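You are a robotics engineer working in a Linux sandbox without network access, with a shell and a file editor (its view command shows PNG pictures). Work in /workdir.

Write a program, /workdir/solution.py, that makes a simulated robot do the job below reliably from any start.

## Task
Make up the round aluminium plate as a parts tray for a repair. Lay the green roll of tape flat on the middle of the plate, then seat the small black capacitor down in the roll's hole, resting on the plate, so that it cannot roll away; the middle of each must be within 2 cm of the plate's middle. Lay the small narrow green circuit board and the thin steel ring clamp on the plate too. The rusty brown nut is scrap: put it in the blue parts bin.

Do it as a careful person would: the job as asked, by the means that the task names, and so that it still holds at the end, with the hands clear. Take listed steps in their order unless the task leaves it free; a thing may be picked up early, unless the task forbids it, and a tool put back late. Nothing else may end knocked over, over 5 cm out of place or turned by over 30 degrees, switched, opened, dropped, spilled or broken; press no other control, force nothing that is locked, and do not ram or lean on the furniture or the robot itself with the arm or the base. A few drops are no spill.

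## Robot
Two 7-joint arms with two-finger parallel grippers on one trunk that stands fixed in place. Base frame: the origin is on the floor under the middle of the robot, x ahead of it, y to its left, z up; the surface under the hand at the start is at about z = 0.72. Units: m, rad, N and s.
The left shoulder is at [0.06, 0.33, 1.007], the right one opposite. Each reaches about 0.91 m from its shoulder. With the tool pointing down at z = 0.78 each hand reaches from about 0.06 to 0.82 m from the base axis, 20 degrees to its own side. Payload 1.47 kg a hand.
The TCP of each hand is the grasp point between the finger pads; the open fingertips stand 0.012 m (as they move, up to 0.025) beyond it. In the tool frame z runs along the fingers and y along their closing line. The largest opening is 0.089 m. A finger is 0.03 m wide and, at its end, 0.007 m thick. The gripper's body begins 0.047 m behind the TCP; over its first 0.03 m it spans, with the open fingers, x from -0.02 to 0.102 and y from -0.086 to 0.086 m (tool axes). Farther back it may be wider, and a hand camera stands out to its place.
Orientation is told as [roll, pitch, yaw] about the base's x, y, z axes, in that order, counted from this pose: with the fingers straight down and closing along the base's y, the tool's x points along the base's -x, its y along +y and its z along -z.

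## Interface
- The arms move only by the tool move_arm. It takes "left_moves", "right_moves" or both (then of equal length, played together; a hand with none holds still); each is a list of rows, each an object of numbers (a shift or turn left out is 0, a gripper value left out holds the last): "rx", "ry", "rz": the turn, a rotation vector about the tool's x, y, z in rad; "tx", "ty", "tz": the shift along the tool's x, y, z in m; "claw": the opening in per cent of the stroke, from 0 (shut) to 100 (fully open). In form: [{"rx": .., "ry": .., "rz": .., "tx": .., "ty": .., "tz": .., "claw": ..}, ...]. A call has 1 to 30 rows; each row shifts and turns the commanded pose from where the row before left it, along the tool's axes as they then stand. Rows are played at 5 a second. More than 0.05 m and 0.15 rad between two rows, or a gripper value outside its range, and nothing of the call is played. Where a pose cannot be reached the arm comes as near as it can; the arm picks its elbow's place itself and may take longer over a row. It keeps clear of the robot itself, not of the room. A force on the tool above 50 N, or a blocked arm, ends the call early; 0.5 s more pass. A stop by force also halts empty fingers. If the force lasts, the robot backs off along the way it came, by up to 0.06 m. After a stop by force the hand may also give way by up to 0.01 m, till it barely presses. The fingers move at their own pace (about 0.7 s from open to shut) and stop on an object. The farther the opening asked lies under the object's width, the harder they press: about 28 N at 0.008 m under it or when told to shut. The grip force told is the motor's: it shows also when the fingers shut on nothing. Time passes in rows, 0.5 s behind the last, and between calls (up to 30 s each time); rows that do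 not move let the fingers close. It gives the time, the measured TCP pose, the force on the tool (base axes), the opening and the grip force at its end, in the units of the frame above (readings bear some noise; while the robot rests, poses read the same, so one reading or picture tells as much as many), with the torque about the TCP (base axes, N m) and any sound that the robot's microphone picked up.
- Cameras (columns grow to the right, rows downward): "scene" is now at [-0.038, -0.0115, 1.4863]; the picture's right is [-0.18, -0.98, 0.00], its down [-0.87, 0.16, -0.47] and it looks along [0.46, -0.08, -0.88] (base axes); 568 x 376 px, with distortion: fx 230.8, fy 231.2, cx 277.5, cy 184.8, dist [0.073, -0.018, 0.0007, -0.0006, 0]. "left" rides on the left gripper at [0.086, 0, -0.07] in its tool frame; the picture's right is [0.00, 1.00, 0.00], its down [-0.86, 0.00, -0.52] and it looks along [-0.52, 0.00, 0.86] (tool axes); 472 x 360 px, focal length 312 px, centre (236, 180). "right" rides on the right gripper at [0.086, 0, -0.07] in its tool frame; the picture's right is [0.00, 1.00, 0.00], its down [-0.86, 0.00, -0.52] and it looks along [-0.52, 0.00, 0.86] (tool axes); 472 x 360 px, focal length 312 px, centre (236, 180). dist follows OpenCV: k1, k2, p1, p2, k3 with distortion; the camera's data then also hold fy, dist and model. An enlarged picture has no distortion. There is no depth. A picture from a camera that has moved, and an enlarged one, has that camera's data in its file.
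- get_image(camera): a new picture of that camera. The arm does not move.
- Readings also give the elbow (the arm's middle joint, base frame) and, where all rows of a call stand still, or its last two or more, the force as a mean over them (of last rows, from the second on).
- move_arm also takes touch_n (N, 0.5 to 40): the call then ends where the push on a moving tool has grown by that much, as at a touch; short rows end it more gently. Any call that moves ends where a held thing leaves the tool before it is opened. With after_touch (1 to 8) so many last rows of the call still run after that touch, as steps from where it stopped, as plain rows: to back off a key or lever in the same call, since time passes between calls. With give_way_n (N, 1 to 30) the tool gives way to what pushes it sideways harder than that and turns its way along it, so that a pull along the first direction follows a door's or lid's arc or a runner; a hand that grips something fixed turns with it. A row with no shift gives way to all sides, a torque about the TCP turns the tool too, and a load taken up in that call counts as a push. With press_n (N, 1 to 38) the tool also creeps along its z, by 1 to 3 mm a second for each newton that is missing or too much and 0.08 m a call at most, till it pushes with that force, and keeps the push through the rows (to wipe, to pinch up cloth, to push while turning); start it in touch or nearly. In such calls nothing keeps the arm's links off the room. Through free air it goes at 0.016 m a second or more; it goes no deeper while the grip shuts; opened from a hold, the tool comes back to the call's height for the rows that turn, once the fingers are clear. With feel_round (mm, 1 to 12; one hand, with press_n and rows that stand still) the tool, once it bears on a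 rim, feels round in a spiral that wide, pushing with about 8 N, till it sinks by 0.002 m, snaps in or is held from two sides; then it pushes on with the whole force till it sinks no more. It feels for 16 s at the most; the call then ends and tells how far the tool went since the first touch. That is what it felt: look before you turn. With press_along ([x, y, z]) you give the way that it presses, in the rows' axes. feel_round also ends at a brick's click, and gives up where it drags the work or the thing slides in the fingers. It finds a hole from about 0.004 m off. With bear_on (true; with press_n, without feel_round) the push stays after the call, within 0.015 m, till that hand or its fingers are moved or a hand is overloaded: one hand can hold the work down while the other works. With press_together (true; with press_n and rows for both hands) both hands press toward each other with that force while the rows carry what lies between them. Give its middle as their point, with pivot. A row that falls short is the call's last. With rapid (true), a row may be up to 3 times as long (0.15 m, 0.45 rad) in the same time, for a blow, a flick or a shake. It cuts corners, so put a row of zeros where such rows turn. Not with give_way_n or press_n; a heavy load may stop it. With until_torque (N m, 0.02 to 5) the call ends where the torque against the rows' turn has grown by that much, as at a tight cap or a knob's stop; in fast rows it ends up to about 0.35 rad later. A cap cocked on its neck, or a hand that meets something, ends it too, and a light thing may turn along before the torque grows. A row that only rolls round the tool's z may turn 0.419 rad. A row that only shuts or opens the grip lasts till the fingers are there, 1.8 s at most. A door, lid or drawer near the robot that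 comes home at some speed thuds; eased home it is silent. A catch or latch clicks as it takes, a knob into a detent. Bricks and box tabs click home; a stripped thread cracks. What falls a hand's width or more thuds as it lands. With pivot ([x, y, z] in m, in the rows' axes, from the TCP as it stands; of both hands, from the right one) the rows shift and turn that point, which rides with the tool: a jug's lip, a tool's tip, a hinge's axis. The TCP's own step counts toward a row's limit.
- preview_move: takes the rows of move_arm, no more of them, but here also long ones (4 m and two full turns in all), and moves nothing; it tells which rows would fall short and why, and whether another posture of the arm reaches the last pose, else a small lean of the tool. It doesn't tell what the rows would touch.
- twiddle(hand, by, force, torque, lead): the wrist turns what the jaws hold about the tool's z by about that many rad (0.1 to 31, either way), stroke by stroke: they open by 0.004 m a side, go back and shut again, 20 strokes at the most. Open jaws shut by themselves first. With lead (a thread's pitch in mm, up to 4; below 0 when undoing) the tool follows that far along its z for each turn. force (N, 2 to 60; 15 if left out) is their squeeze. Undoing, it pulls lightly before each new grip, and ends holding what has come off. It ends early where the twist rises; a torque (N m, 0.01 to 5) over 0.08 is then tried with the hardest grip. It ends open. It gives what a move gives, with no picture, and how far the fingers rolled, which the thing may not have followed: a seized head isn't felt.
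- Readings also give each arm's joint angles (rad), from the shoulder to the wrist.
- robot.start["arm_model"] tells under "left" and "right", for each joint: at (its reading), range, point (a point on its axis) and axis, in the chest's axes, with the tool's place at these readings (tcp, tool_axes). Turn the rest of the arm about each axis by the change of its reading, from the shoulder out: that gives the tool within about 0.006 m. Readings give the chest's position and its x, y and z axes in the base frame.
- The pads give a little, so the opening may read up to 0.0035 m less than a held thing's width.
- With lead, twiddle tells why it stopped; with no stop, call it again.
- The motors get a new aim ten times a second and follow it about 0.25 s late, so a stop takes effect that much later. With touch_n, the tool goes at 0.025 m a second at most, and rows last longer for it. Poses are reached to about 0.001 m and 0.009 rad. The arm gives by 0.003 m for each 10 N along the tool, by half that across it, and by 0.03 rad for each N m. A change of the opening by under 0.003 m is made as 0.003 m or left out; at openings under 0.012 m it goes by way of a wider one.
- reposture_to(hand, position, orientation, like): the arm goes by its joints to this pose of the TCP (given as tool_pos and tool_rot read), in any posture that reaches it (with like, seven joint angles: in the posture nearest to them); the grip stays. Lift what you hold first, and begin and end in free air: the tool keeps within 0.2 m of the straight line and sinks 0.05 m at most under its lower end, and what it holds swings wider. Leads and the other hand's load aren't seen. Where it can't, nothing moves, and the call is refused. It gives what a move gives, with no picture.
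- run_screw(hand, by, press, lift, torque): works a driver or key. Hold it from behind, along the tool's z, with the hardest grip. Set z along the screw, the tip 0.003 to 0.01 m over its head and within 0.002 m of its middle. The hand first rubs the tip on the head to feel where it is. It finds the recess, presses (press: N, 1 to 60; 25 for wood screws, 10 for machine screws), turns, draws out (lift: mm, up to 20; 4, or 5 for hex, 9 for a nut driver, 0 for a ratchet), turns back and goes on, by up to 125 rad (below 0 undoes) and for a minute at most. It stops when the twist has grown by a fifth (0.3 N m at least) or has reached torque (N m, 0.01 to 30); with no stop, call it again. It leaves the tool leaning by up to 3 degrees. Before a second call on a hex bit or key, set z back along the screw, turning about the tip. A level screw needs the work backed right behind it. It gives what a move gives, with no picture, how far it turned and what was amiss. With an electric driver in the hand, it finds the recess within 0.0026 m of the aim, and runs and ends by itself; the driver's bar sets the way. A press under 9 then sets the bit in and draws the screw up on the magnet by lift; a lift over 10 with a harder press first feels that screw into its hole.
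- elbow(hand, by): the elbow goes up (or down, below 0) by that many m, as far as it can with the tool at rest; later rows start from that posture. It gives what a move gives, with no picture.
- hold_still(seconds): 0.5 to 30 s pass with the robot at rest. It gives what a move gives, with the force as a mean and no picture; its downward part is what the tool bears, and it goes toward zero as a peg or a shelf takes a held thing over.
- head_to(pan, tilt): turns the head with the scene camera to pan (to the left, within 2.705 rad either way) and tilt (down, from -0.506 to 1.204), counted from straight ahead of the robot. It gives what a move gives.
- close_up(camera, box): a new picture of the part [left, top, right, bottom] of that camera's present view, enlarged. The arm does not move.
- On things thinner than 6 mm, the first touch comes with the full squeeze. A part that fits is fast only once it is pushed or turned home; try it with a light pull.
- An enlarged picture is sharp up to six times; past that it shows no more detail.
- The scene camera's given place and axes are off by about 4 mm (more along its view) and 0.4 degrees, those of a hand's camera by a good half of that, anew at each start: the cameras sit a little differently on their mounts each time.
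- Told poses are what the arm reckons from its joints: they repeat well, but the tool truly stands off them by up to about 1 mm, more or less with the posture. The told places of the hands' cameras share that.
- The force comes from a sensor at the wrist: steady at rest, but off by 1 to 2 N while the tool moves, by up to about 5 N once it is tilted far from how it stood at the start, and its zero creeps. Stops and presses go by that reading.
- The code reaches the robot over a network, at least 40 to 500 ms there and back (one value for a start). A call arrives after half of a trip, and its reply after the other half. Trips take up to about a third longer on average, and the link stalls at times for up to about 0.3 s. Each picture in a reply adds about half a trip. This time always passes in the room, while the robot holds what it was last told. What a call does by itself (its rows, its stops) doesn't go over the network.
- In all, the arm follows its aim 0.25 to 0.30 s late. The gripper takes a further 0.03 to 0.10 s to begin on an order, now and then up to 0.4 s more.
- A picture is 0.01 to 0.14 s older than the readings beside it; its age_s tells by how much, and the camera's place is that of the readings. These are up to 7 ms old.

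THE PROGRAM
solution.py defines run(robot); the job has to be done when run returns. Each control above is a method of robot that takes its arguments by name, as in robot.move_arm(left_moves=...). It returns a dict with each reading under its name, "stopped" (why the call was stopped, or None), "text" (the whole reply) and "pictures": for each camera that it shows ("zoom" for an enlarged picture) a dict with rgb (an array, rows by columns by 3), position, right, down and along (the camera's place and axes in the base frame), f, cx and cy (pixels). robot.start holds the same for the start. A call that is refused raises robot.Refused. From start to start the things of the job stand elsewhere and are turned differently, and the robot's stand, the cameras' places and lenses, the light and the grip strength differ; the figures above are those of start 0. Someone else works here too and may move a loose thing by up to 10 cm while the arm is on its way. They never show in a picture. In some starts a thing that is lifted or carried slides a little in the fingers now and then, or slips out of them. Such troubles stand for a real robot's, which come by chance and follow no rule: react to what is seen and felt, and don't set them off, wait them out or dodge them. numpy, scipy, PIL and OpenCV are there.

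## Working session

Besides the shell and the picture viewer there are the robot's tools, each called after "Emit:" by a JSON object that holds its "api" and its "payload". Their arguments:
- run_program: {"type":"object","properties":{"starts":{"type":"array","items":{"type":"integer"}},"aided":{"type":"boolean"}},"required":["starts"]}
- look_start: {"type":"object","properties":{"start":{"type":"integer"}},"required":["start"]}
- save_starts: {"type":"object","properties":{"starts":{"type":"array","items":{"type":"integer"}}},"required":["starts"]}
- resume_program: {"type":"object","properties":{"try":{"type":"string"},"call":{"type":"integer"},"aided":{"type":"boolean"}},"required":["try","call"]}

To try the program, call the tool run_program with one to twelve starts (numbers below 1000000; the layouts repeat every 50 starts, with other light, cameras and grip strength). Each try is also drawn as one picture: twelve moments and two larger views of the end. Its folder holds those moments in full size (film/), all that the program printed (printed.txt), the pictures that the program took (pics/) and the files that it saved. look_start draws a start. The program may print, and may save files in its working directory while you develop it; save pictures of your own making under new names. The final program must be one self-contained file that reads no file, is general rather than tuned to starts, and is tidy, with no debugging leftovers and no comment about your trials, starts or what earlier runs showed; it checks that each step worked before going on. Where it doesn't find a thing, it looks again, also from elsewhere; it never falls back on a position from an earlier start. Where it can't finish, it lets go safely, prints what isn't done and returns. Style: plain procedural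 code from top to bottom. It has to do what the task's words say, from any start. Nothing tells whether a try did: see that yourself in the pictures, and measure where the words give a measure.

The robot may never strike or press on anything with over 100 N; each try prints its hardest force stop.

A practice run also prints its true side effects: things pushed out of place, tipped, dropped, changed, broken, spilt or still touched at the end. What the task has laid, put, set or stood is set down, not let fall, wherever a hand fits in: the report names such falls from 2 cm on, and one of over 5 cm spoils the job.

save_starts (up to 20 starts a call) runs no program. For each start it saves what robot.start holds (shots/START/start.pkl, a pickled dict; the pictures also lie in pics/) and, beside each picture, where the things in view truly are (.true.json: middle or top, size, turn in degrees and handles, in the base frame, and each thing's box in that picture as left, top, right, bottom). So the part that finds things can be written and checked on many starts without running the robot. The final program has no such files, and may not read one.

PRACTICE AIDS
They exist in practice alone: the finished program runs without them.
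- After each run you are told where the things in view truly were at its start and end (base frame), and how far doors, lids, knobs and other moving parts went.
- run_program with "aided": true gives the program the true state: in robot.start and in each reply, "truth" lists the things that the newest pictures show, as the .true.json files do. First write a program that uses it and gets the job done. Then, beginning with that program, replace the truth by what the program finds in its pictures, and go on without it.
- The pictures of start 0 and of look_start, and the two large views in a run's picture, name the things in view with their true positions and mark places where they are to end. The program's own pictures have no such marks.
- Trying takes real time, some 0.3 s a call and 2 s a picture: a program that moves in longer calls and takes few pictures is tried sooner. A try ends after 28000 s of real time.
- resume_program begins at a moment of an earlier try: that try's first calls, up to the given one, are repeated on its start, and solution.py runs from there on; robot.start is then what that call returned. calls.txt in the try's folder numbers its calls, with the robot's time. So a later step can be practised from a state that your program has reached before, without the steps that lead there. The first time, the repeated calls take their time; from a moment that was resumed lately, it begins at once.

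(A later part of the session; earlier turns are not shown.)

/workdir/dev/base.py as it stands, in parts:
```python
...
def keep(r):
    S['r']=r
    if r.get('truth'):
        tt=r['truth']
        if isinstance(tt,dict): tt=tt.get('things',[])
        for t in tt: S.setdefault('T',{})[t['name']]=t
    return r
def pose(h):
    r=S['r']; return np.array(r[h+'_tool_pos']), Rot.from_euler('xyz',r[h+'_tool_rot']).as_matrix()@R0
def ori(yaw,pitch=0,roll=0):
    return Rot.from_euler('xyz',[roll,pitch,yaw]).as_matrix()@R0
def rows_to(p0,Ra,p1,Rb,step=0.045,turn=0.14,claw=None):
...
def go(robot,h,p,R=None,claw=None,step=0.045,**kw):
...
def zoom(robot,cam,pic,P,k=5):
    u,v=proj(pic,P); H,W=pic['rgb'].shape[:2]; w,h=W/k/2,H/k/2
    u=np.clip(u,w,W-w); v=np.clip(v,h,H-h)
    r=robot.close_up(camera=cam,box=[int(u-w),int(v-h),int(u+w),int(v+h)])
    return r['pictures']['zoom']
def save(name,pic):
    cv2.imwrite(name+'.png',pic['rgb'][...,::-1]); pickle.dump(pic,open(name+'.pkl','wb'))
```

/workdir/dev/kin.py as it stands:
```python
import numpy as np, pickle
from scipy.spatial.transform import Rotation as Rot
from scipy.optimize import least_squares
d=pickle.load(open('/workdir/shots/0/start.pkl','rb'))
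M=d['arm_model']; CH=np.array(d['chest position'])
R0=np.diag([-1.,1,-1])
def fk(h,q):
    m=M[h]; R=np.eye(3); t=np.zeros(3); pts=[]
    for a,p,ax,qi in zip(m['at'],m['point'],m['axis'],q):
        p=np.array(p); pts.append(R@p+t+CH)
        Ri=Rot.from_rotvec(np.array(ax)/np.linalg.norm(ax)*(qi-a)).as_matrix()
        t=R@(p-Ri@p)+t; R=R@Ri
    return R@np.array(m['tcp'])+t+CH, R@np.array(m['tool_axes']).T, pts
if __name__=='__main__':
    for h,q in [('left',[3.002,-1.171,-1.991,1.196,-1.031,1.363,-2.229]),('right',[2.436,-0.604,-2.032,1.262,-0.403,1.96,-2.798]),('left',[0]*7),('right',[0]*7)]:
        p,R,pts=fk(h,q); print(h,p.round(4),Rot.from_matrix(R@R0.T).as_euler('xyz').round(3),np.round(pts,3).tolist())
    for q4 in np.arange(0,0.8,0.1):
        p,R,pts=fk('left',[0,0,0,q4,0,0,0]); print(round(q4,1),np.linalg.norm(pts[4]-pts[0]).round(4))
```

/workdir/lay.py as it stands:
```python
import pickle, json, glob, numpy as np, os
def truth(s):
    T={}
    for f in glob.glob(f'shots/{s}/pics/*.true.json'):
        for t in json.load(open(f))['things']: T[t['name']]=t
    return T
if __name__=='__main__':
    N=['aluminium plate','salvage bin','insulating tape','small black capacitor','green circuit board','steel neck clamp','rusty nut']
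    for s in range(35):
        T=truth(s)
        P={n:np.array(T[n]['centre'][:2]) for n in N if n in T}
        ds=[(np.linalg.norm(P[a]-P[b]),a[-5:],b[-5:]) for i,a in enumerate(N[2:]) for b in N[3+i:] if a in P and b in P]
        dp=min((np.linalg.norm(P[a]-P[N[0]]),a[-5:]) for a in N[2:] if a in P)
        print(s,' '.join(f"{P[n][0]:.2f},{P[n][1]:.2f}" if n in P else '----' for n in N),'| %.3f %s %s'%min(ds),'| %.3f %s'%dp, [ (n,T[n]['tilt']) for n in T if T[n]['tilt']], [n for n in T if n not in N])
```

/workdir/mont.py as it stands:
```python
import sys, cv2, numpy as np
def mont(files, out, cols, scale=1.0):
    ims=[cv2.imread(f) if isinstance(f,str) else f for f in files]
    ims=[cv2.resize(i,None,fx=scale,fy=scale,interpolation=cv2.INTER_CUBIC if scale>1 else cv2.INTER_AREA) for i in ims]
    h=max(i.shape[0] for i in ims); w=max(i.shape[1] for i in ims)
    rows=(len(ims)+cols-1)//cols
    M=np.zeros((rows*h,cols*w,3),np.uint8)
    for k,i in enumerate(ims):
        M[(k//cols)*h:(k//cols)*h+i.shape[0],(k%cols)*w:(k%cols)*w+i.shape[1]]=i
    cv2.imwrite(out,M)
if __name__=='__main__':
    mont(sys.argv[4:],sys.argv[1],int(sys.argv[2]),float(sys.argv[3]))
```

Emit:
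{"api": "run_program", "payload": {"starts": [0], "aided": true}}

```text
start 0: the program ran to its end; ended at 146 s after 74 calls; force stops 0; side effects: none; picture: runs/004_start0/film.png
truly, at the start (base frame, m): insulating tape middle [0.279, 0.39, 0.729], turned -156.0 degrees; aluminium plate middle [0.41, -0.02, 0.729], turned -90.0 degrees; small black capacitor middle [0.613, 0.186, 0.728], turned -14.0 degrees; green circuit board middle [0.491, 0.189, 0.723], turned -68.0 degrees; steel neck clamp middle [0.649, 0.029, 0.722], turned 67.0 degrees; rusty nut middle [0.476, 0.372, 0.726], turned -18.0 degrees; salvage bin middle [0.488, -0.319, 0.782], turned 177.0 degrees
truly, at the end (base frame, m): insulating tape middle [0.279, 0.39, 0.729], turned -156.0 degrees; aluminium plate middle [0.41, -0.02, 0.729], turned -90.0 degrees; small black capacitor middle [0.613, 0.186, 0.728], turned -14.0 degrees; green circuit board middle [0.491, 0.189, 0.723], turned -68.0 degrees; steel neck clamp middle [0.649, 0.029, 0.722], turned 67.0 degrees; rusty nut middle [0.476, 0.372, 0.726], turned -18.0 degrees; salvage bin middle [0.488, -0.319, 0.782], turned 177.0 degrees; purple toothbrush middle [0.727, 0.275, 0.728], turned 24.0 degrees
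01, 0.055, 0.7465] [0.6, -0.2, 0.3] stopped in row 21 (left hand): the force on the tool changed by as much as was asked; the commanded pose now lies on the row's line, as far along as the tool got 0.0 105.2
go left [0.41  0.055 0.775] err [-1.   0.2  0. ] rot 0.007 stop None F [0.2, 0.4, -0.1] w 0.0 q [2.704, -0.579, -2.047, 2.288, -0.805, 0.738, -1.913] t 106.5 []
go left [0.41  0.03  0.775] err [ 1.4 -0.3  0. ] rot 0.005 stop None F [1.1, 0.3, 0.3] w 0.0 q [2.796, -0.623, -2.077, 2.22, -0.822, 0.771, -1.855] t 108.0 []
go left [0.41  0.03  0.765] err [-0.7  0.2 -0.1] rot 0.006 stop None F [0.1, 0.2, 0.4] w 0.0 q [2.827, -0.628, -2.119, 2.224, -0.827, 0.747, -1.861] t 109.4 []
touch [0.4094, 0.0296, 0.7465] [0.2, 0.1, 0.4] stopped in row 21 (left hand): the force on the tool changed by as much as was asked; the commanded pose now lies on the row's line, as far along as the tool got 0.0 114.7
go left [0.41  0.03  0.775] err [-0.4  1.1 -0.2] rot 0.008 stop None F [0.4, 0.4, 0.2] w 0.0 q [2.763, -0.648, -2.042, 2.227, -0.866, 0.787, -1.826] t 116.1 []
go left [ 0.41  -0.02   0.775] err [ 0.8  0.  -0.2] rot 0.007 stop None F [0.8, -0.1, -0.1] w 0.0 q [2.948, -0.724, -2.101, 2.079, -0.853, 0.857, -1.782] t 117.8 []
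go left [ 0.41  -0.02   0.765] err [-0.6 -0.2  0.5] rot 0.005 stop None F [0.2, 0.2, 0.4] w 0.0 q [2.944, -0.759, -2.1, 2.079, -0.902, 0.855, -1.754] t 119.2 []
touch [0.4098, -0.0202, 0.7464] [0.1, 0.2, 0.6] stopped in row 21 (left hand): the force on the tool changed by as much as was asked; the commanded pose now lies on the row's line, as far along as the tool got 0.0 124.5
go left [ 0.41  -0.02   0.775] err [-0.6 -0.1  0.6] rot 0.002 stop None F [0.2, 0.3, 0.2] w 0.0 q [2.889, -0.794, -2.023, 2.075, -0.944, 0.911, -1.728] t 126.0 []
go left [0.42 0.15 0.92] err [-0.3  0.6 -0.7] rot 0.005 stop None F [0.2, -0.1, 0.2] w 0.0208 q [1.883, -0.682, -1.264, 2.318, -0.709, 1.169, -2.121] t 128.1 []
go right [ 0.33 -0.2   0.98] err [-0.6  0.7 -0.4] rot 0.005 stop None F [0.3, 0.4, -0.5] w 0.0888 q [0.979, -1.677, -1.628, 2.841, -0.312, 0.918, -2.936] t 131.5 []
go left [0.42 0.15 0.92] err [-0.2  0.   0.2] rot 0.002 stop None F [0.4, 0.2, 0.3] w 0.0208 q [1.63, -0.38, -1.1, 2.346, -0.4, 1.014, -0.787] t 135.9 []
claw 40 0.036 0.1 [0.3, 0.2, 0.3] None
claw 100 0.0884 0.1 [0.3, 0.1, 0.3] None
go right [ 0.36 -0.1   0.85] err [-0.5 -0.4 -0.9] rot 0.009 stop None F [0.6, 0.2, -0.2] w 0.0888 q [1.639, -1.267, -1.833, 2.796, -0.85, 0.318, -2.566] t 144.2 []
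```

```bash
cd /workdir; D=runs/004_start0; grep -E "^(touch| hold|stopped)" $D/printed.txt | cut -c1-75,190-; python3 mont.py v/a.png 3 1.4 $D/hand_{a,b,c,d}.png $D/board_side.png
```

```text
touch [0.3998, 0.2903, 0.7324] [0.0, -0.1, 0.4] stopped in row 21 (left hanlong as the tool got 0.0888 12.8
stopped in row 21 (left hand): the force on the tool changed by as much as 
 hold [0.3997, 0.2903, 0.7324] [0.3, -0.3, 0.4]
touch [0.4002, 0.2892, 0.7384] [0.1, 0.3, 0.5] stopped in row 16 (left handong as the tool got 0.0708 22.6
 hold [0.4001, 0.2892, 0.7384] [0.0, 0.1, 0.3]
touch [0.4005, 0.2892, 0.7427] [-0.1, -0.1, 0.6] stopped in row 12 (left haalong as the tool got 0.0528 32.1
 hold [0.4005, 0.2892, 0.7427] [0.0, -0.1, 0.4]
touch [0.4003, 0.2902, 0.7441] [-0.3, 0.0, 0.1] stopped in row 10 (left hanlong as the tool got 0.04 41.1
 hold [0.4004, 0.2902, 0.7441] [-0.2, -0.1, -0.1]
touch [0.4003, 0.2899, 0.7448] [-0.2, -0.2, 0.7] stopped in row 9 (left hanlong as the tool got 0.0308 49.4
 hold [0.4003, 0.2898, 0.7449] [0.0, -0.2, 0.3]
touch [0.4002, 0.2896, 0.7455] [0.4, -0.1, 0.3] stopped in row 10 (left hanlong as the tool got 0.022 57.7
 hold [0.4002, 0.2897, 0.7455] [0.2, 0.0, 0.4]
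touch [0.4007, 0.2897, 0.7454] [0.1, -0.4, 0.2] stopped in row 10 (left hanlong as the tool got 0.0128 66.6
 hold [0.4006, 0.2897, 0.7454] [0.0, -0.4, 0.1]
touch [0.3998, 0.29, 0.7444] [-0.2, -0.1, 0.9] stopped in row 11 (left handong as the tool got 0.0 76.1
 hold [0.3998, 0.29, 0.7444] [0.0, -0.1, 0.7]
touch [0.4102, 0.1044, 0.7567] [0.2, -0.3, 0.8] stopped in row 11 (left hanlong as the tool got 0.0 87.2
touch [0.41, 0.0807, 0.7492] [0.0, 0.1, 0.6] stopped in row 18 (left hand):g as the tool got 0.0 95.9
touch [0.4101, 0.055, 0.7465] [0.6, -0.2, 0.3] stopped in row 21 (left handong as the tool got 0.0 105.2
touch [0.4094, 0.0296, 0.7465] [0.2, 0.1, 0.4] stopped in row 21 (left handong as the tool got 0.0 114.7
touch [0.4098, -0.0202, 0.7464] [0.1, 0.2, 0.6] stopped in row 21 (left hanlong as the tool got 0.0 124.5
```

View /workdir/v/a.png

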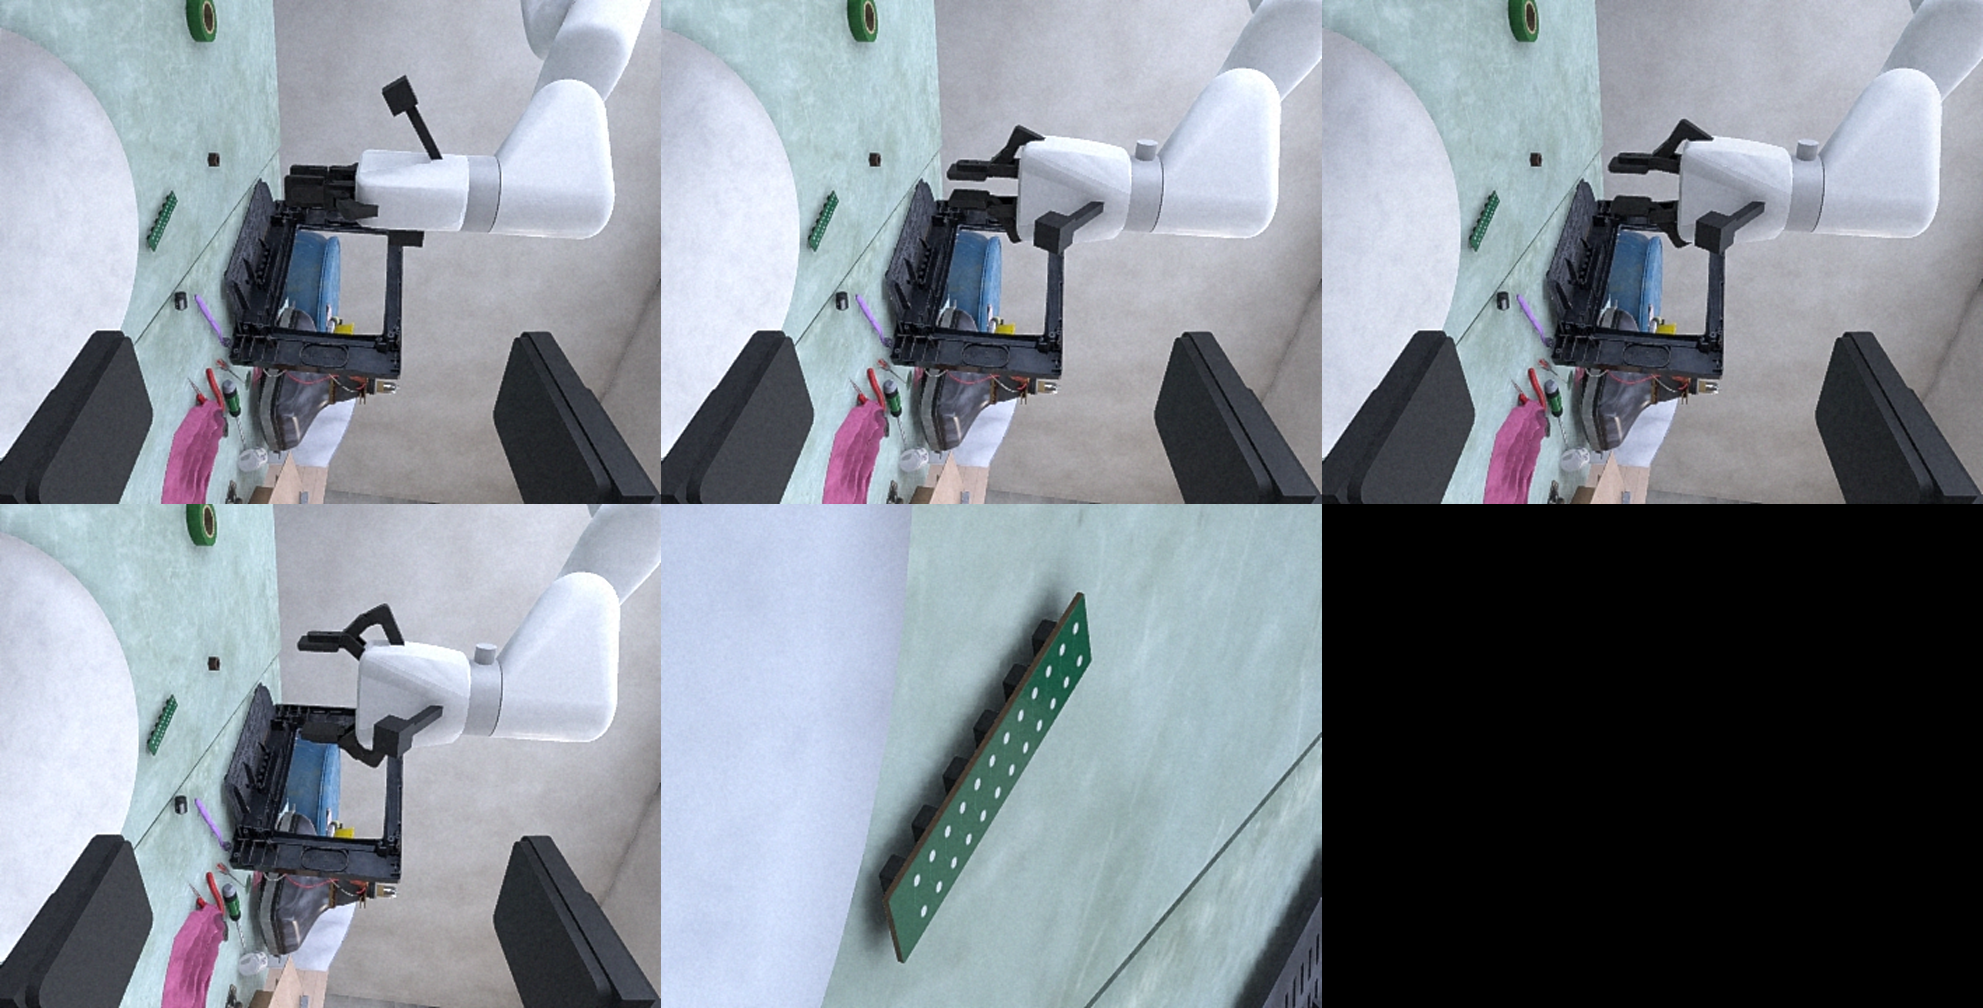

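```bash
cd /workdir
cat > dev/e3.py <<'E'
def pv(robot,h,p,R):
    p0,Ra=pose(h); rows=rows_to(p0,Ra,np.array(p),R,step=0.2,turn=0.8)
    r=robot.preview_move(**{h+'_moves':rows}); print('PV',p,{k:v for k,v in r.items() if k not in('truth','pictures')})
def run(robot):
    r=keep(robot.start)
    go(robot,'right',[0.3,-0.42,1.15]); go(robot,'left',[0.3,0.42,1.15])
    r=keep(robot.head_to(pan=0.2,tilt=1.0)); print(list(r.get('pictures',{})))
    pic=robot.get_image(camera='scene')['pictures']['scene']; save('scene',pic)
    for i,(x,y) in enumerate([(0.35,0.38),(0.35,0.05),(0.68,0.36),(0.68,0.03)]):
        save('tile%d'%i,zoom(robot,'scene',pic,[x,y,0.72],5))
    go(robot,'left',[0.4,0.3,0.85])
    pv(robot,'left',[0.82,0.05,0.76],ori(0))
    pv(robot,'left',[0.5,0.3,0.76],ori(0))
    pv(robot,'left',[0.5,0.3,0.76],ori(-1.5))
    for p in ([0.25,0.26],[0.25,0.38],[0.23,0.20],[0.22,0.33],[0.2,0.45]):
        for yaw in (-0.4,0.5,1.5,2.6):
            go(robot,'left',p+[0.86],ori(yaw))
            go(robot,'left',p+[0.775],ori(yaw))
            go(robot,'left',p+[0.86],ori(yaw))
E
cat dev/base.py dev/e3.py > solution.py
```

```text
(no output)
```

Emit:
{"api": "run_program", "payload": {"starts": [19], "aided": true}}

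```text
start 19: the program ran to its end; ended at 107 s after 72 calls; force stops 0; side effects: none; picture: runs/005_start19/film.png
truly, at the start (base frame, m): insulating tape middle [0.575, 0.23, 0.729], turned 17.0 degrees; aluminium plate middle [0.51, -0.02, 0.729], turned -90.0 degrees; small black capacitor middle [0.335, 0.355, 0.728], turned -112.0 degrees; green circuit board middle [0.82, 0.052, 0.723], turned -158.0 degrees; steel neck clamp middle [0.652, 0.19, 0.722], turned 5.0 degrees; rusty nut middle [0.499, 0.339, 0.726], turned 11.0 degrees; salvage bin middle [0.526, -0.33, 0.782], turned -35.0 degrees
truly, at the end (base frame, m): insulating tape middle [0.575, 0.23, 0.729], turned 17.0 degrees; aluminium plate middle [0.51, -0.02, 0.729], turned -90.0 degrees; small black capacitor middle [0.335, 0.355, 0.728], turned -112.0 degrees; green circuit board middle [0.82, 0.052, 0.723], turned -158.0 degrees; steel neck clamp middle [0.652, 0.19, 0.722], turned 5.0 degrees; rusty nut middle [0.499, 0.339, 0.726], turned 11.0 degrees; salvage bin middle [0.526, -0.33, 0.782], turned -35.0 degrees
 w 0.0888 q [0.953, -1.843, -0.937, 3.068, -0.955, 1.885, -0.75] t 85.0 []
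go left [0.22 0.33 0.86] err [-0.2  0.2  0.3] rot 0.003 stop None F [-0.4, 0.2, 0.6] w 0.0888 q [0.744, -1.609, -0.822, 3.098, -0.822, 1.639, 0.171] t 87.4 []
go left [0.22  0.33  0.775] err [ 1.9 -0.4 31. ] rot 0.004 stop None F [-0.5, 0.4, 0.4] w 0.0888 q [0.824, -2.018, -1.354, 3.159, -1.342, 2.012, 0.305] t 88.7 []
go left [0.22 0.33 0.86] err [ 0.3 -0.6  0.5] rot 0.002 stop None F [-0.6, 0.5, 0.7] w 0.0888 q [0.962, -1.84, -0.939, 3.065, -0.956, 1.885, 0.356] t 89.9 []
go left [0.2  0.45 0.86] err [  7.9 -50.2   0.2] rot 1.259 stop None F [-0.6, 0.6, 0.4] w 0.0888 q [0.492, -1.78, -0.934, 3.063, -0.949, 1.827, -1.857] t 93.5 []
go left [0.2   0.45  0.775] err [  8.  -50.3  85.2] rot 1.260 stop None F [-0.7, 0.6, 0.4] w 0.0888 q [0.492, -1.78, -0.934, 3.063, -0.949, 1.827, -1.855] t 94.4 []
go left [0.2  0.45 0.86] err [  8.  -50.3   0.2] rot 1.260 stop None F [-0.7, 0.5, 0.4] w 0.0888 q [0.492, -1.78, -0.934, 3.063, -0.949, 1.827, -1.855] t 95.3 []
go left [0.2  0.45 0.86] err [  8.  -50.3   0.2] rot 0.360 stop None F [-0.6, 0.7, 0.4] w 0.0888 q [0.492, -1.78, -0.934, 3.063, -0.949, 1.827, -1.855] t 96.3 []
go left [0.2   0.45  0.775] err [  8.  -50.3  85.2] rot 0.360 stop None F [-0.6, 0.6, 0.4] w 0.0888 q [0.492, -1.78, -0.934, 3.063, -0.949, 1.827, -1.855] t 97.4 []
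go left [0.2  0.45 0.86] err [  8.  -50.3   0.2] rot 0.360 stop None F [-0.7, 0.6, 0.4] w 0.0888 q [0.492, -1.78, -0.934, 3.063, -0.949, 1.827, -1.855] t 98.3 []
go left [0.2  0.45 0.86] err [-0.1  0.2  0.4] rot 0.004 stop None F [-0.5, 0.2, 0.3] w 0.0888 q [0.29, -1.682, -0.984, 3.007, -1.004, 1.758, -1.466] t 100.2 []
go left [0.2   0.45  0.775] err [ 0.3 -0.5  0. ] rot 0.004 stop None F [-0.6, 0.2, 0.3] w 0.0888 q [0.134, -1.613, -1.477, 3.122, -1.477, 1.616, -1.529] t 101.3 []
go left [0.2  0.45 0.86] err [-0.6  0.4 -0.1] rot 0.006 stop None F [-0.6, 0.8, 0.5] w 0.0888 q [0.284, -1.707, -0.99, 3.012, -1.014, 1.773, -1.471] t 102.5 []
go left [0.2  0.45 0.86] err [ 0.3 -0.5  0.3] rot 0.004 stop None F [-0.4, 0.5, 0.2] w 0.0888 q [0.147, -1.497, -0.908, 3.03, -0.902, 1.569, -0.482] t 104.8 []
go left [0.2   0.45  0.775] err [ 0.3 -0.1  0.1] rot 0.006 stop None F [-0.4, 0.5, 0.9] w 0.0888 q [0.087, -1.312, -1.36, 3.128, -1.353, 1.318, -0.464] t 106.0 []
go left [0.2  0.45 0.86] err [-0.1  0.6  0. ] rot 0.007 stop None F [-0.5, 0.4, 0.2] w 0.0888 q [0.127, -1.503, -0.906, 3.037, -0.906, 1.564, -0.494] t 107.2 []
```

```bash
cd /workdir; D=runs/005_start19; grep -E "^PV" $D/printed.txt | cut -c1-900; grep "0.775\]" $D/printed.txt | sed -e 's/stop None.*q \[/q [/' ; python3 mont.py v/a.png 3 1.2 $D/tile2.png $D/tile3.png $D/scene.png $D/tile0.png $D/tile1.png
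```

```text
PV [0.82, 0.05, 0.76] {'stopped': None, 'text': 'left hand would fall short: row 3 (row 3: joint 1 at its end (1 is at the shoulder); short by 0.103 m and 0.0 rad; no clear posture reaches the last pose from here)', 'left hand would fall short': 'row 3 (row 3: joint 1 at its end (1 is at the shoulder); short by 0.103 m and 0.0 rad; no clear posture reaches the last pose from here)'}
PV [0.5, 0.3, 0.76] {'stopped': None, 'text': 'every row is in reach', 'every row is in reach': ''}
PV [0.5, 0.3, 0.76] {'stopped': None, 'text': 'left hand would fall short: row 2 (row 2: joint 7 at its end (1 is at the shoulder); short by 0.053 m and 0.593 rad; another posture of the arm reaches the last pose)', 'left hand would fall short': 'row 2 (row 2: joint 7 at its end (1 is at the shoulder); short by 0.053 m and 0.593 rad; another posture of the arm reaches the last pose)'}
go left [0.25  0.26  0.775] err [-0.8  0.2 -0.1] rot 0.008 q [1.187, -1.014, -1.271, 3.077, -1.227, 1.038, -2.435] t 13.1 []
go left [0.25  0.26  0.775] err [ 0.4 -0.1 -0.2] rot 0.005 q [1.019, -0.759, -1.049, 3.108, -1.014, 0.775, -1.672] t 17.5 []
go left [0.25  0.26  0.775] err [-0.1  0.7  0.8] rot 0.007 q [0.773, -0.606, -0.7, 3.142, -0.695, 0.613, -0.869] t 22.1 []
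go left [0.25  0.26  0.775] err [0.6 0.2 0. ] rot 0.008 q [0.674, -0.569, -0.552, 3.154, -0.56, 0.562, 0.138] t 26.8 []
go left [0.25  0.38  0.775] err [-0.4 -0.1 -0.1] rot 0.007 q [0.674, -1.616, -1.484, 3.072, -1.484, 1.627, -2.939] t 34.2 []
go left [0.25  0.38  0.775] err [-0.5  0.7  0. ] rot 0.005 q [0.632, -1.398, -1.417, 3.081, -1.405, 1.41, -2.068] t 38.7 []
go left [0.25  0.38  0.775] err [1.  0.1 0. ] rot 0.003 q [0.562, -1.105, -1.3, 3.094, -1.276, 1.115, -1.133] t 43.3 []
go left [0.25  0.38  0.775] err [-0.3 -0.7  0.1] rot 0.010 q [0.38, -0.782, -1.023, 3.126, -1.005, 0.799, -0.185] t 47.9 []
go left [0.23  0.2   0.775] err [-0.7 -0.3 -0.2] rot 0.003 q [1.571, -1.018, -1.318, 3.035, -1.253, 1.051, -2.091] t 55.4 []
go left [0.23  0.2   0.775] err [-0.8  0.8 -0.1] rot 0.007 q [1.422, -0.749, -1.122, 3.063, -1.049, 0.792, -1.321] t 59.8 []
go left [0.23  0.2   0.775] err [-0.2  0.7  0.1] rot 0.009 q [1.18, -0.564, -0.799, 3.098, -0.744, 0.602, -0.524] t 64.5 []
go left [0.23  0.2   0.775] err [-0.9  0.3  0.9] rot 0.005 q [0.96, -0.504, -0.482, 3.126, -0.468, 0.525, 0.4] t 69.2 []
go left [0.22  0.33  0.775] err [  2.2 -27.8  84.7] rot 0.650 q [0.991, -1.621, -0.873, 3.074, -0.874, 1.674, -1.953] t 75.6 []
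go left [0.22  0.33  0.775] err [ 0.7 -0.2 31.9] rot 0.008 q [0.829, -2.011, -1.342, 3.157, -1.33, 2.012, -1.794] t 79.0 []
go left [0.22  0.33  0.775] err [ 1.7  0.4 30.8] rot 0.008 q [0.82, -2.012, -1.354, 3.159, -1.342, 2.012, -0.805] t 83.9 []
go left [0.22  0.33  0.775] err [ 1.9 -0.4 31. ] rot 0.004 q [0.824, -2.018, -1.354, 3.159, -1.342, 2.012, 0.305] t 88.7 []
go left [0.2   0.45  0.775] err [  8.  -50.3  85.2] rot 1.260 q [0.492, -1.78, -0.934, 3.063, -0.949, 1.827, -1.855] t 94.4 []
go left [0.2   0.45  0.775] err [  8.  -50.3  85.2] rot 0.360 q [0.492, -1.78, -0.934, 3.063, -0.949, 1.827, -1.855] t 97.4 []
go left [0.2   0.45  0.775] err [ 0.3 -0.5  0. ] rot 0.004 q [0.134, -1.613, -1.477, 3.122, -1.477, 1.616, -1.529] t 101.3 []
go left [0.2   0.45  0.775] err [ 0.3 -0.1  0.1] rot 0.006 q [0.087, -1.312, -1.36, 3.128, -1.353, 1.318, -0.464] t 106.0 []
```

View /workdir/v/a.png

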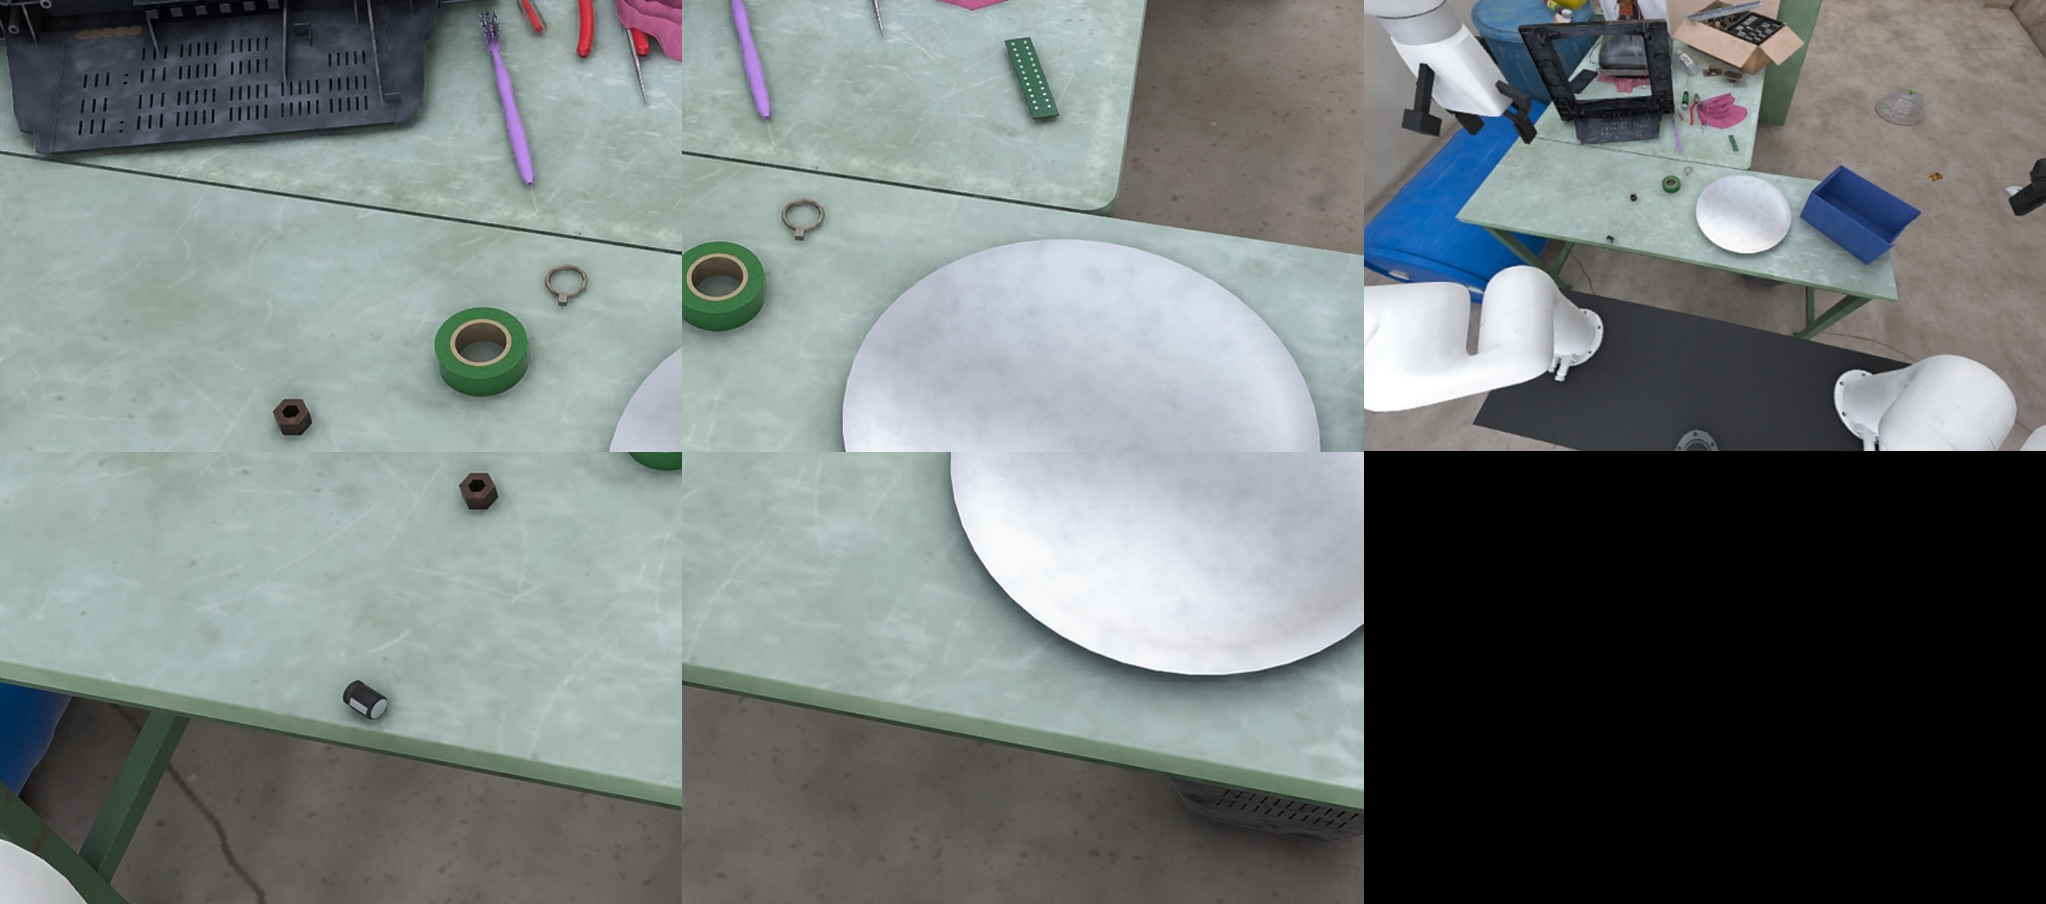

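```bash
cd /workdir; cat > dev/motion.py <<'E'
import numpy as np
import cv2
from scipy.spatial.transform import Rotation

# ---------------------------------------------------------------- the robot
TOOL_DOWN = np.diag([-1.0, 1.0, -1.0])
SIDE = {"left": 1.0, "right": -1.0}
SHOULDER = {"left": np.array([0.06, 0.33, 1.007]), "right": np.array([0.06, -0.33, 1.007])}
STROKE = 0.089
FINGER_HALF = 0.015
TABLE = 0.72

state = {}


def unit(angle):
    return np.array([np.cos(angle), np.sin(angle)])


def wrap(angle, period=2 * np.pi):
    return (angle + period / 2) % period - period / 2


def at(xy, z):
    return np.array([xy[0], xy[1], z])


def axes(yaw, lean=0.0, roll=0.0):
    """Tool axes; a positive lean swings the fingers toward the side of the hand camera."""
    return Rotation.from_euler("xyz", [roll, lean, yaw]).as_matrix() @ TOOL_DOWN


def tip_length(opening):
    """How far the fingertips stand beyond the TCP at this opening."""
    return float(np.interp(opening, [0.0, 0.013, 0.022, 0.04, 0.053, 0.071, 0.089],
                           [0.0246, 0.0254, 0.0254, 0.0242, 0.0225, 0.0184, 0.0124]))


def tip_depth(opening, lean):
    """How far the lowest corner of the fingertips hangs under the TCP."""
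    return tip_length(opening) * np.cos(lean) + FINGER_HALF * np.sin(lean)


def bearing(hand, xy):
    return np.arctan2(xy[1] - SHOULDER[hand][1], xy[0] - SHOULDER[hand][0])


def in_reach(hand, position, yaw, lean):
    """Whether the wrist lies well inside the arm's range and the last joint off its ends."""
    z = axes(yaw, lean)[:, 2]
    to_shoulder = SHOULDER[hand] - (position - 0.247 * z)
    along = to_shoulder @ z
    across = np.linalg.norm(to_shoulder - along * z)
    turn = SIDE[hand] * (yaw - bearing(hand, position))
    return np.hypot(along, across - 0.076) < 0.632 and across > 0.188 and -0.3 < turn < 4.2


def tool_pose(hand):
    roll, lean, yaw = state["reading"][hand + "_tool_rot"]
    middle = SIDE[hand] * np.pi / 2
    return np.array(state["reading"][hand + "_tool_pos"]), middle + wrap(yaw - middle), lean, roll


def opening_of(hand):
    return state["reading"][hand + "_gripper_width"]


def play(robot, hand, rows, **options):
    """Play rows, in as many calls as it takes; returns why the arm stopped early, or None."""
    for first in range(0, len(rows), 30):
        state["reading"] = robot.move_arm(**{hand + "_moves": rows[first:first + 30]}, **options)
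        if state["reading"]["stopped"]:
            return state["reading"]["stopped"]
    return None


def rows_through(hand, poses):
    position, yaw, lean, roll = tool_pose(hand)
    frame = axes(yaw, lean, roll)
    rows = []
    for goal, yaw, lean in poses:
        goal_frame = axes(yaw, lean)
        turn = Rotation.from_matrix(frame.T @ goal_frame).as_rotvec()
        values = [*turn, *(frame.T @ (goal - position))]
        rows.append({key: float(value) for key, value in zip(("rx", "ry", "rz", "tx", "ty", "tz"), values)})
        position, frame = goal, goal_frame
    return rows


def move(robot, hand, goal, yaw=None, lean=None, opening=None, step=0.04, **options):
    """Go along a line that bends round the shoulder, easing in and out; True if the hand got there."""
    start, yaw0, lean0, _ = tool_pose(hand)
    yaw = yaw0 if yaw is None else yaw
    lean = lean0 if lean is None else lean
    count = int(np.ceil(max(np.linalg.norm(goal - start) / step, np.hypot(yaw - yaw0, lean - lean0) / 0.13, 1)))
    paces = np.ones(count) if count < 3 else np.r_[0.5, np.ones(count - 1), 0.5]
    shoulder = SHOULDER[hand][:2]
    nearest = min(0.22, np.linalg.norm(start[:2] - shoulder), np.linalg.norm(goal[:2] - shoulder))
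    poses = []
    for share in np.cumsum(paces) / paces.sum():
        point = start + share * (goal - start)
        out = point[:2] - shoulder
        point[:2] = shoulder + out * max(1.0, nearest / np.linalg.norm(out))
        poses.append((point, yaw0 + share * (yaw - yaw0), lean0 + share * (lean - lean0)))
    rows = rows_through(hand, poses)
    if opening is not None:
        rows[0]["claw"] = float(np.clip(100 * opening / STROKE, 0, 100))
    stopped = play(robot, hand, rows, **options)
    now, yaw1, lean1, _ = tool_pose(hand)
    ok = not stopped and np.linalg.norm(now - goal) < 0.005 and np.hypot(yaw1 - yaw, lean1 - lean) < 0.04
    if not ok: print('   MOVE', hand, goal.round(3), round(yaw,2), round(lean,2), 'got', now, round(yaw1,2), lean1, stopped, state['reading'][hand+'_joint angles'])  #DBG
    return ok


def rise(robot, hand, z, **options):
    position = tool_pose(hand)[0]
    return position[2] > z - 0.002 or move(robot, hand, at(position, z), **options)


def set_fingers(robot, hand, opening):
    play(robot, hand, [{"claw": float(np.clip(100 * opening / STROKE, 0, 100))}])
    return opening_of(hand)


def feel_down(robot, hand, xy, z, beyond=0.006):
    """Sink onto xy, slowly from just over the height z; returns the TCP's height at the touch, or None."""
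    position, yaw, lean, _ = tool_pose(hand)
    heights = np.r_[np.arange(position[2] - 0.001, z + 0.0035, -0.004), np.arange(z + 0.003, z - beyond, -0.001)]
    heights = heights[heights < position[2]]
    stopped = play(robot, hand, rows_through(hand, [(at(xy, h), yaw, lean) for h in heights]), touch_n=3.0)
    if stopped and 'changed by as much' not in stopped: print('   FEEL', stopped)  #DBG
    return tool_pose(hand)[0][2] if stopped else None


def park(robot, hand):
    """Lift the hand to its own side, out of the head's view of the bench."""
    rise(robot, hand, TABLE + 0.2 if hand == "right" else TABLE + 0.12)
    move(robot, hand, np.array([0.32, 0.42 * SIDE[hand], TABLE + 0.42]), SIDE[hand] * 0.5, 0.0)
E
cat > dev/aided1.py <<'E'
import pickle
NAMES={'tape':'insulating tape','capacitor':'small black capacitor','board':'green circuit board','clamp':'steel neck clamp','nut':'rusty nut','plate':'aluminium plate','bin':'salvage bin'}
# width, contact height, tip clearance, margin, period
GRIP={'tape':(0.062,0.010,0.003,0.022,None),'capacitor':(0.022,0.012,0.007,0.014,np.pi),'board':(0.020,0.006,0.001,0.014,np.pi),'clamp':(0.031,0.002,0.0003,0.014,np.pi),'nut':(0.021,0.007,0.001,0.016,np.pi/3)}
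known={}
DATA=[]
def note(r,tag):
    for t in r.get('truth') or []:
        for k,n in NAMES.items():
            if t['name']==n:
                old=known.get(k)
                known[k]=dict(xy=np.array(t['centre'][:2]),yaw=np.radians(t['yaw']),z=t['foot_top_z'][0],tilt=t['tilt'])
                if old is not None and np.linalg.norm(old['xy']-known[k]['xy'])>0.004 and k!=state.get('held'): print('   !! moved',k,old['xy'],known[k]['xy'],tag,'tcp',tool_pose('left')[0],tool_pose('right')[0])
    for c,p in r['pictures'].items():
        DATA.append(dict(tag=tag,pic=p,truth=r.get('truth'),reading={k:v for k,v in state['reading'].items() if k not in('pictures','truth','text','arm_model')}))
        return p
def project(pic,P):
    d=np.asarray(P)-pic['position']; z=d@pic['along']
    return np.stack([pic['cx']+pic['f']*(d@pic['right'])/z,pic['cy']+pic['f']*(d@pic['down'])/z],-1)
def hand_pic(hand):
    p,yaw,lean,roll=tool_pose(hand); R=axes(yaw,lean,roll)
    return dict(position=p+R@[0.086,0,-0.07],right=R@[0,1,0],down=R@[-0.856,0,-0.517],along=R@[-0.517,0,0.856],f=312,cx=236,cy=180)
def zoom(robot,cam,P,k,tag):
    pic=state['scene'] if cam=='scene' else hand_pic(cam)
    W,H=(568,376) if cam=='scene' else (472,360)
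    u,v=project(pic,P); w,h=W/k/2,H/k/2
    u=np.clip(u,w,W-w); v=np.clip(v,h,H-h)
    return note(robot.close_up(camera=cam,box=[int(u-w),int(v-h),int(u+w),int(v+h)]),tag)
def survey(robot,tag):
    state['scene']=note(robot.get_image(camera='scene'),tag+' full')
    for x,y in [(0.35,0.38),(0.35,0.0),(0.68,0.38),(0.68,0.0)]: zoom(robot,'scene',[x,y,TABLE],4.2,tag+' tile')
def tcp_for(name,xy,z,yaw,lean):
    w,h,clear,margin,period=GRIP[name]
    inset=FINGER_HALF if lean==0 else min(FINGER_HALF,0.5*(h-clear)*(1/np.tan(lean)-np.tan(lean)))
    corner=axes(yaw,lean)@[-FINGER_HALF,0,tip_length(w)]
    return at(xy+inset*unit(yaw),z+clear)-corner
def plan(name,hands):
    t=known[name]; w,h,clear,margin,period=GRIP[name]; best=None
    ideal=t['yaw']+{'capacitor':np.pi/2,'nut':0}.get(name,0)
    for hand in hands:
        rho=bearing(hand,t['xy'])
        for yaw in ideal+np.radians(np.arange(-450,450,5)):
            turn=SIDE[hand]*(yaw-rho)
            if not -0.3<turn<4.2: continue
            skew=abs(wrap(yaw-ideal,period)) if period else 0
            if name=='clamp': skew=max(0,skew-0.7)
            if skew>(1.05 if name=='board' else 0.01): continue
            for lean in np.arange(0,0.95,0.05):
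                p=tcp_for(name,t['xy'],t['z'],yaw,lean)
                if in_reach(hand,p,yaw,lean) and in_reach(hand,p+[0,0,0.09],yaw,lean): break
            else: continue
            if lean>0.3 and (hand=='right' or turn<np.pi-0.3) and turn>1.5: continue
            cost=2*skew+2*lean+0.1*abs(turn-0.4)+(0.3 if hand!=hands[0] else 0)
            for o,r in (('tape',0.031),('capacitor',0.013),('nut',0.012),('clamp',0.02),('board',0.025),('plate',0.148)):
                if o==name or (o=='plate' and np.linalg.norm(known[o]['xy']-t['xy'])<0.14): continue
                for s in (1,-1):
                    for dx in (-0.015,0,0.015):
                        q=t['xy']+s*unit(yaw+np.pi/2)*((w+margin)/2+0.008)+dx*unit(yaw)
                        cost+=30*max(0,r+0.004-np.linalg.norm(q-known[o]['xy']))
            if best is None or cost<best[0]: best=(cost,hand,p,yaw,lean,skew)
    return best
def pick(robot,name,hands):
    w,h,clear,margin,period=GRIP[name]
    last=None
    for i in range(4):
        cost,hand,p,yaw,lean,skew=plan(name,hands)
        if last is not None and last[0]==hand and np.linalg.norm(last[1]-p)<0.004 and abs(last[2]-yaw)<0.1: break
        if state.get('busy') not in (None,hand): park(robot,state['busy'])
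        state['busy']=hand
        rise(robot,hand,TABLE+0.10)
        move(robot,hand,p+[0,0,0.09],yaw,lean,opening=STROKE)
        note(robot.get_image(camera=hand),'hover full '+name)
        zoom(robot,hand,at(known[name]['xy'],TABLE+0.01),2.2 if name in('tape','board') else 3.5,'hover '+name)
        last=(hand,p,yaw)
    pre=min(STROKE,w/np.cos(skew)+0.014*np.tan(skew)+margin)
    z0=known[name]['z']; xy0=known[name]['xy'].copy()
    move(robot,hand,at(p,z0+0.027+tip_depth(pre,lean)),yaw,lean,opening=pre)
    zoom(robot,hand,at(known[name]['xy'],TABLE+0.01),2,'low '+name)
    if np.linalg.norm(xy0-known[name]['xy'])>0.004: return None
    z=feel_down(robot,hand,p,z0+tip_depth(pre,lean))
    floor=None if z is None else z-tip_depth(opening_of(hand),lean)
    print(name,hand,'yaw %.2f lean %.2f skew %.2f cost %.2f'%(yaw,lean,skew,cost),'floor',floor,'xyerr',((tool_pose(hand)[0]-p)[:2]*1000).round(1),state['reading'][hand+'_joint angles'])
    if z is None or floor>z0+0.005: rise(robot,hand,TABLE+0.1); return None
    move(robot,hand,at(p,floor+clear+tip_depth(w,lean)))
    state['held']=name
    got=set_fingers(robot,hand,w-0.009)
    g=tool_pose(hand)[0]
    print('  width',got,state['reading'][hand+'_grasp_force'],state['reading'][hand+'_ft_force'],'tips at %.4f'%(g[2]-tip_depth(w,lean)))
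    hold=dict(name=name,hand=hand,hang=g[2]-floor,width=got,lean=lean,yaw=yaw,ahead=(xy0-g[:2])@unit(yaw))
    ok=move(robot,hand,g+[0,0,0.035],step=0.01)
    zoom(robot,hand,tool_pose(hand)[0]+[0,0,-0.03],2,'held '+name)
    print('  lifted',opening_of(hand),known[name])
    if not ok or opening_of(hand)<w-0.006:
        set_fingers(robot,hand,pre); state['held']=None; return None
    return hold
def carry(robot,hold,xy,yaw,z=TABLE+0.035):
    hand=hold['hand']
    ok=move(robot,hand,at(xy-hold['ahead']*unit(yaw),z+hold['hang']),yaw,step=0.03)
    if opening_of(hand)<GRIP[hold['name']][0]-0.006: print('  LOST',state['reading']['stopped']); ok=False
    return ok
def lower(robot,hold,xy,floor,up=0.08):
    hand=hold['hand']; name=hold['name']; yaw=tool_pose(hand)[1]
    z=feel_down(robot,hand,xy-hold['ahead']*unit(yaw),floor+hold['hang'])
    print('  set down',name,None if z is None else round(z-hold['hang'],4),'expected',floor,'w',opening_of(hand))
    if name=='capacitor': zoom(robot,hand,tool_pose(hand)[0]+[0,0,-0.03],2,'down '+name)
    set_fingers(robot,hand,GRIP[name][0]+(0.02 if name=='tape' else 0.009))
    move(robot,hand,tool_pose(hand)[0]+[0,0,0.02],step=0.007)
    move(robot,hand,tool_pose(hand)[0]+[0,0,up],opening=STROKE if up<0.1 else None)
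    zoom(robot,hand,at(xy,TABLE+0.01),1.6,'placed '+name)
    print('  placed',name,known[name],'err',((known[name]['xy']-xy)*1000).round(1))
    state['held']=None
def job(robot):
    park(robot,'right'); park(robot,'left')
    state['reading']=robot.head_to(pan=0.15,tilt=1.0)
    survey(robot,'start')
    zoom(robot,'scene',at(known['plate']['xy'],TABLE),3,'plate head')
    zoom(robot,'scene',at(known['bin']['xy'],TABLE+0.06),2.5,'bin head')
    c=known['plate']['xy']
    move(robot,'left',at(c-[0.0,0],TABLE+0.30),0.0,0.35); note(robot.get_image(camera='left'),'plate hand'); state['busy']='left'
    beta=None
    for name in ('tape','capacitor','board','clamp','nut'):
        for attempt in range(4):
            hold=pick(robot,name,['left','right'] if name!='nut' or np.linalg.norm(known['nut']['xy']-SHOULDER['right'][:2])>0.69 else ['right'])
            if hold is None: continue
            hand=hold['hand']; yaw=hold['yaw']; c=known['plate']['xy']
            if name=='nut' and hand=='left':
                spot=c+[-0.02,0.22]
                if carry(robot,hold,spot,yaw): lower(robot,hold,spot,TABLE)
                state['held']=None
                park(robot,'left'); state['busy']=None
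                bin_look(robot)
                continue
            if name=='nut':
                b=known['bin']; rho=bearing('right',b['xy'])
                yaw=min((b['yaw']+np.pi/2+k*np.pi for k in range(-4,4) if -0.3<-(b['yaw']+np.pi/2+k*np.pi-rho)<4.2),key=lambda a:abs(a-hold['yaw']))
                spot=b['xy']+0.035*unit(yaw)
                if not carry(robot,hold,c,yaw): state['held']=None; continue
                rise(robot,hand,TABLE+0.15+hold['hang'])
                if not carry(robot,hold,spot,yaw,TABLE+0.15): state['held']=None; continue
                zoom(robot,'scene',at(known['bin']['xy'],TABLE+0.06),2.5,'bin head held')
                zoom(robot,hand,tool_pose(hand)[0],1,'bin held')
                lower(robot,hold,spot,TABLE+0.003,up=0.16)
                break
            if name=='tape': spot=c
            if name=='capacitor': spot=known['tape']['xy']
            if name=='board': beta=yaw+np.pi/2; spot=c+0.07*unit(beta)
            if name=='clamp':
                beta2=max((yaw,yaw+np.pi),key=lambda a:abs(wrap(a-beta))); spot=c+0.066*unit(beta2)
            if not carry(robot,hold,spot,yaw): state['held']=None; note(robot.get_image(camera='scene'),'lost'); continue
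            if name=='tape': zoom(robot,'scene',at(c,TABLE),3,'plate head held')
            zoom(robot,hand,at(spot,TABLE+0.03),2,'over '+name)
            lower(robot,hold,spot,0.722 if name!='capacitor' else 0.741-0.007)
            break
    if state.get('busy'): park(robot,state['busy'])
    survey(robot,'end')
def bin_look(robot):
    b=known['bin']['xy']
    move(robot,'right',at(b,TABLE+0.36),-0.1+bearing('right',b),0.35); note(robot.get_image(camera='right'),'bin hand')
def run(robot):
    state['reading']=robot.start; note(robot.start,'start')
    try: job(robot)
    finally: pickle.dump(DATA,open('data.pkl','wb'))
E
cat dev/motion.py dev/aided1.py > solution.py
```

```text
(no output)
```

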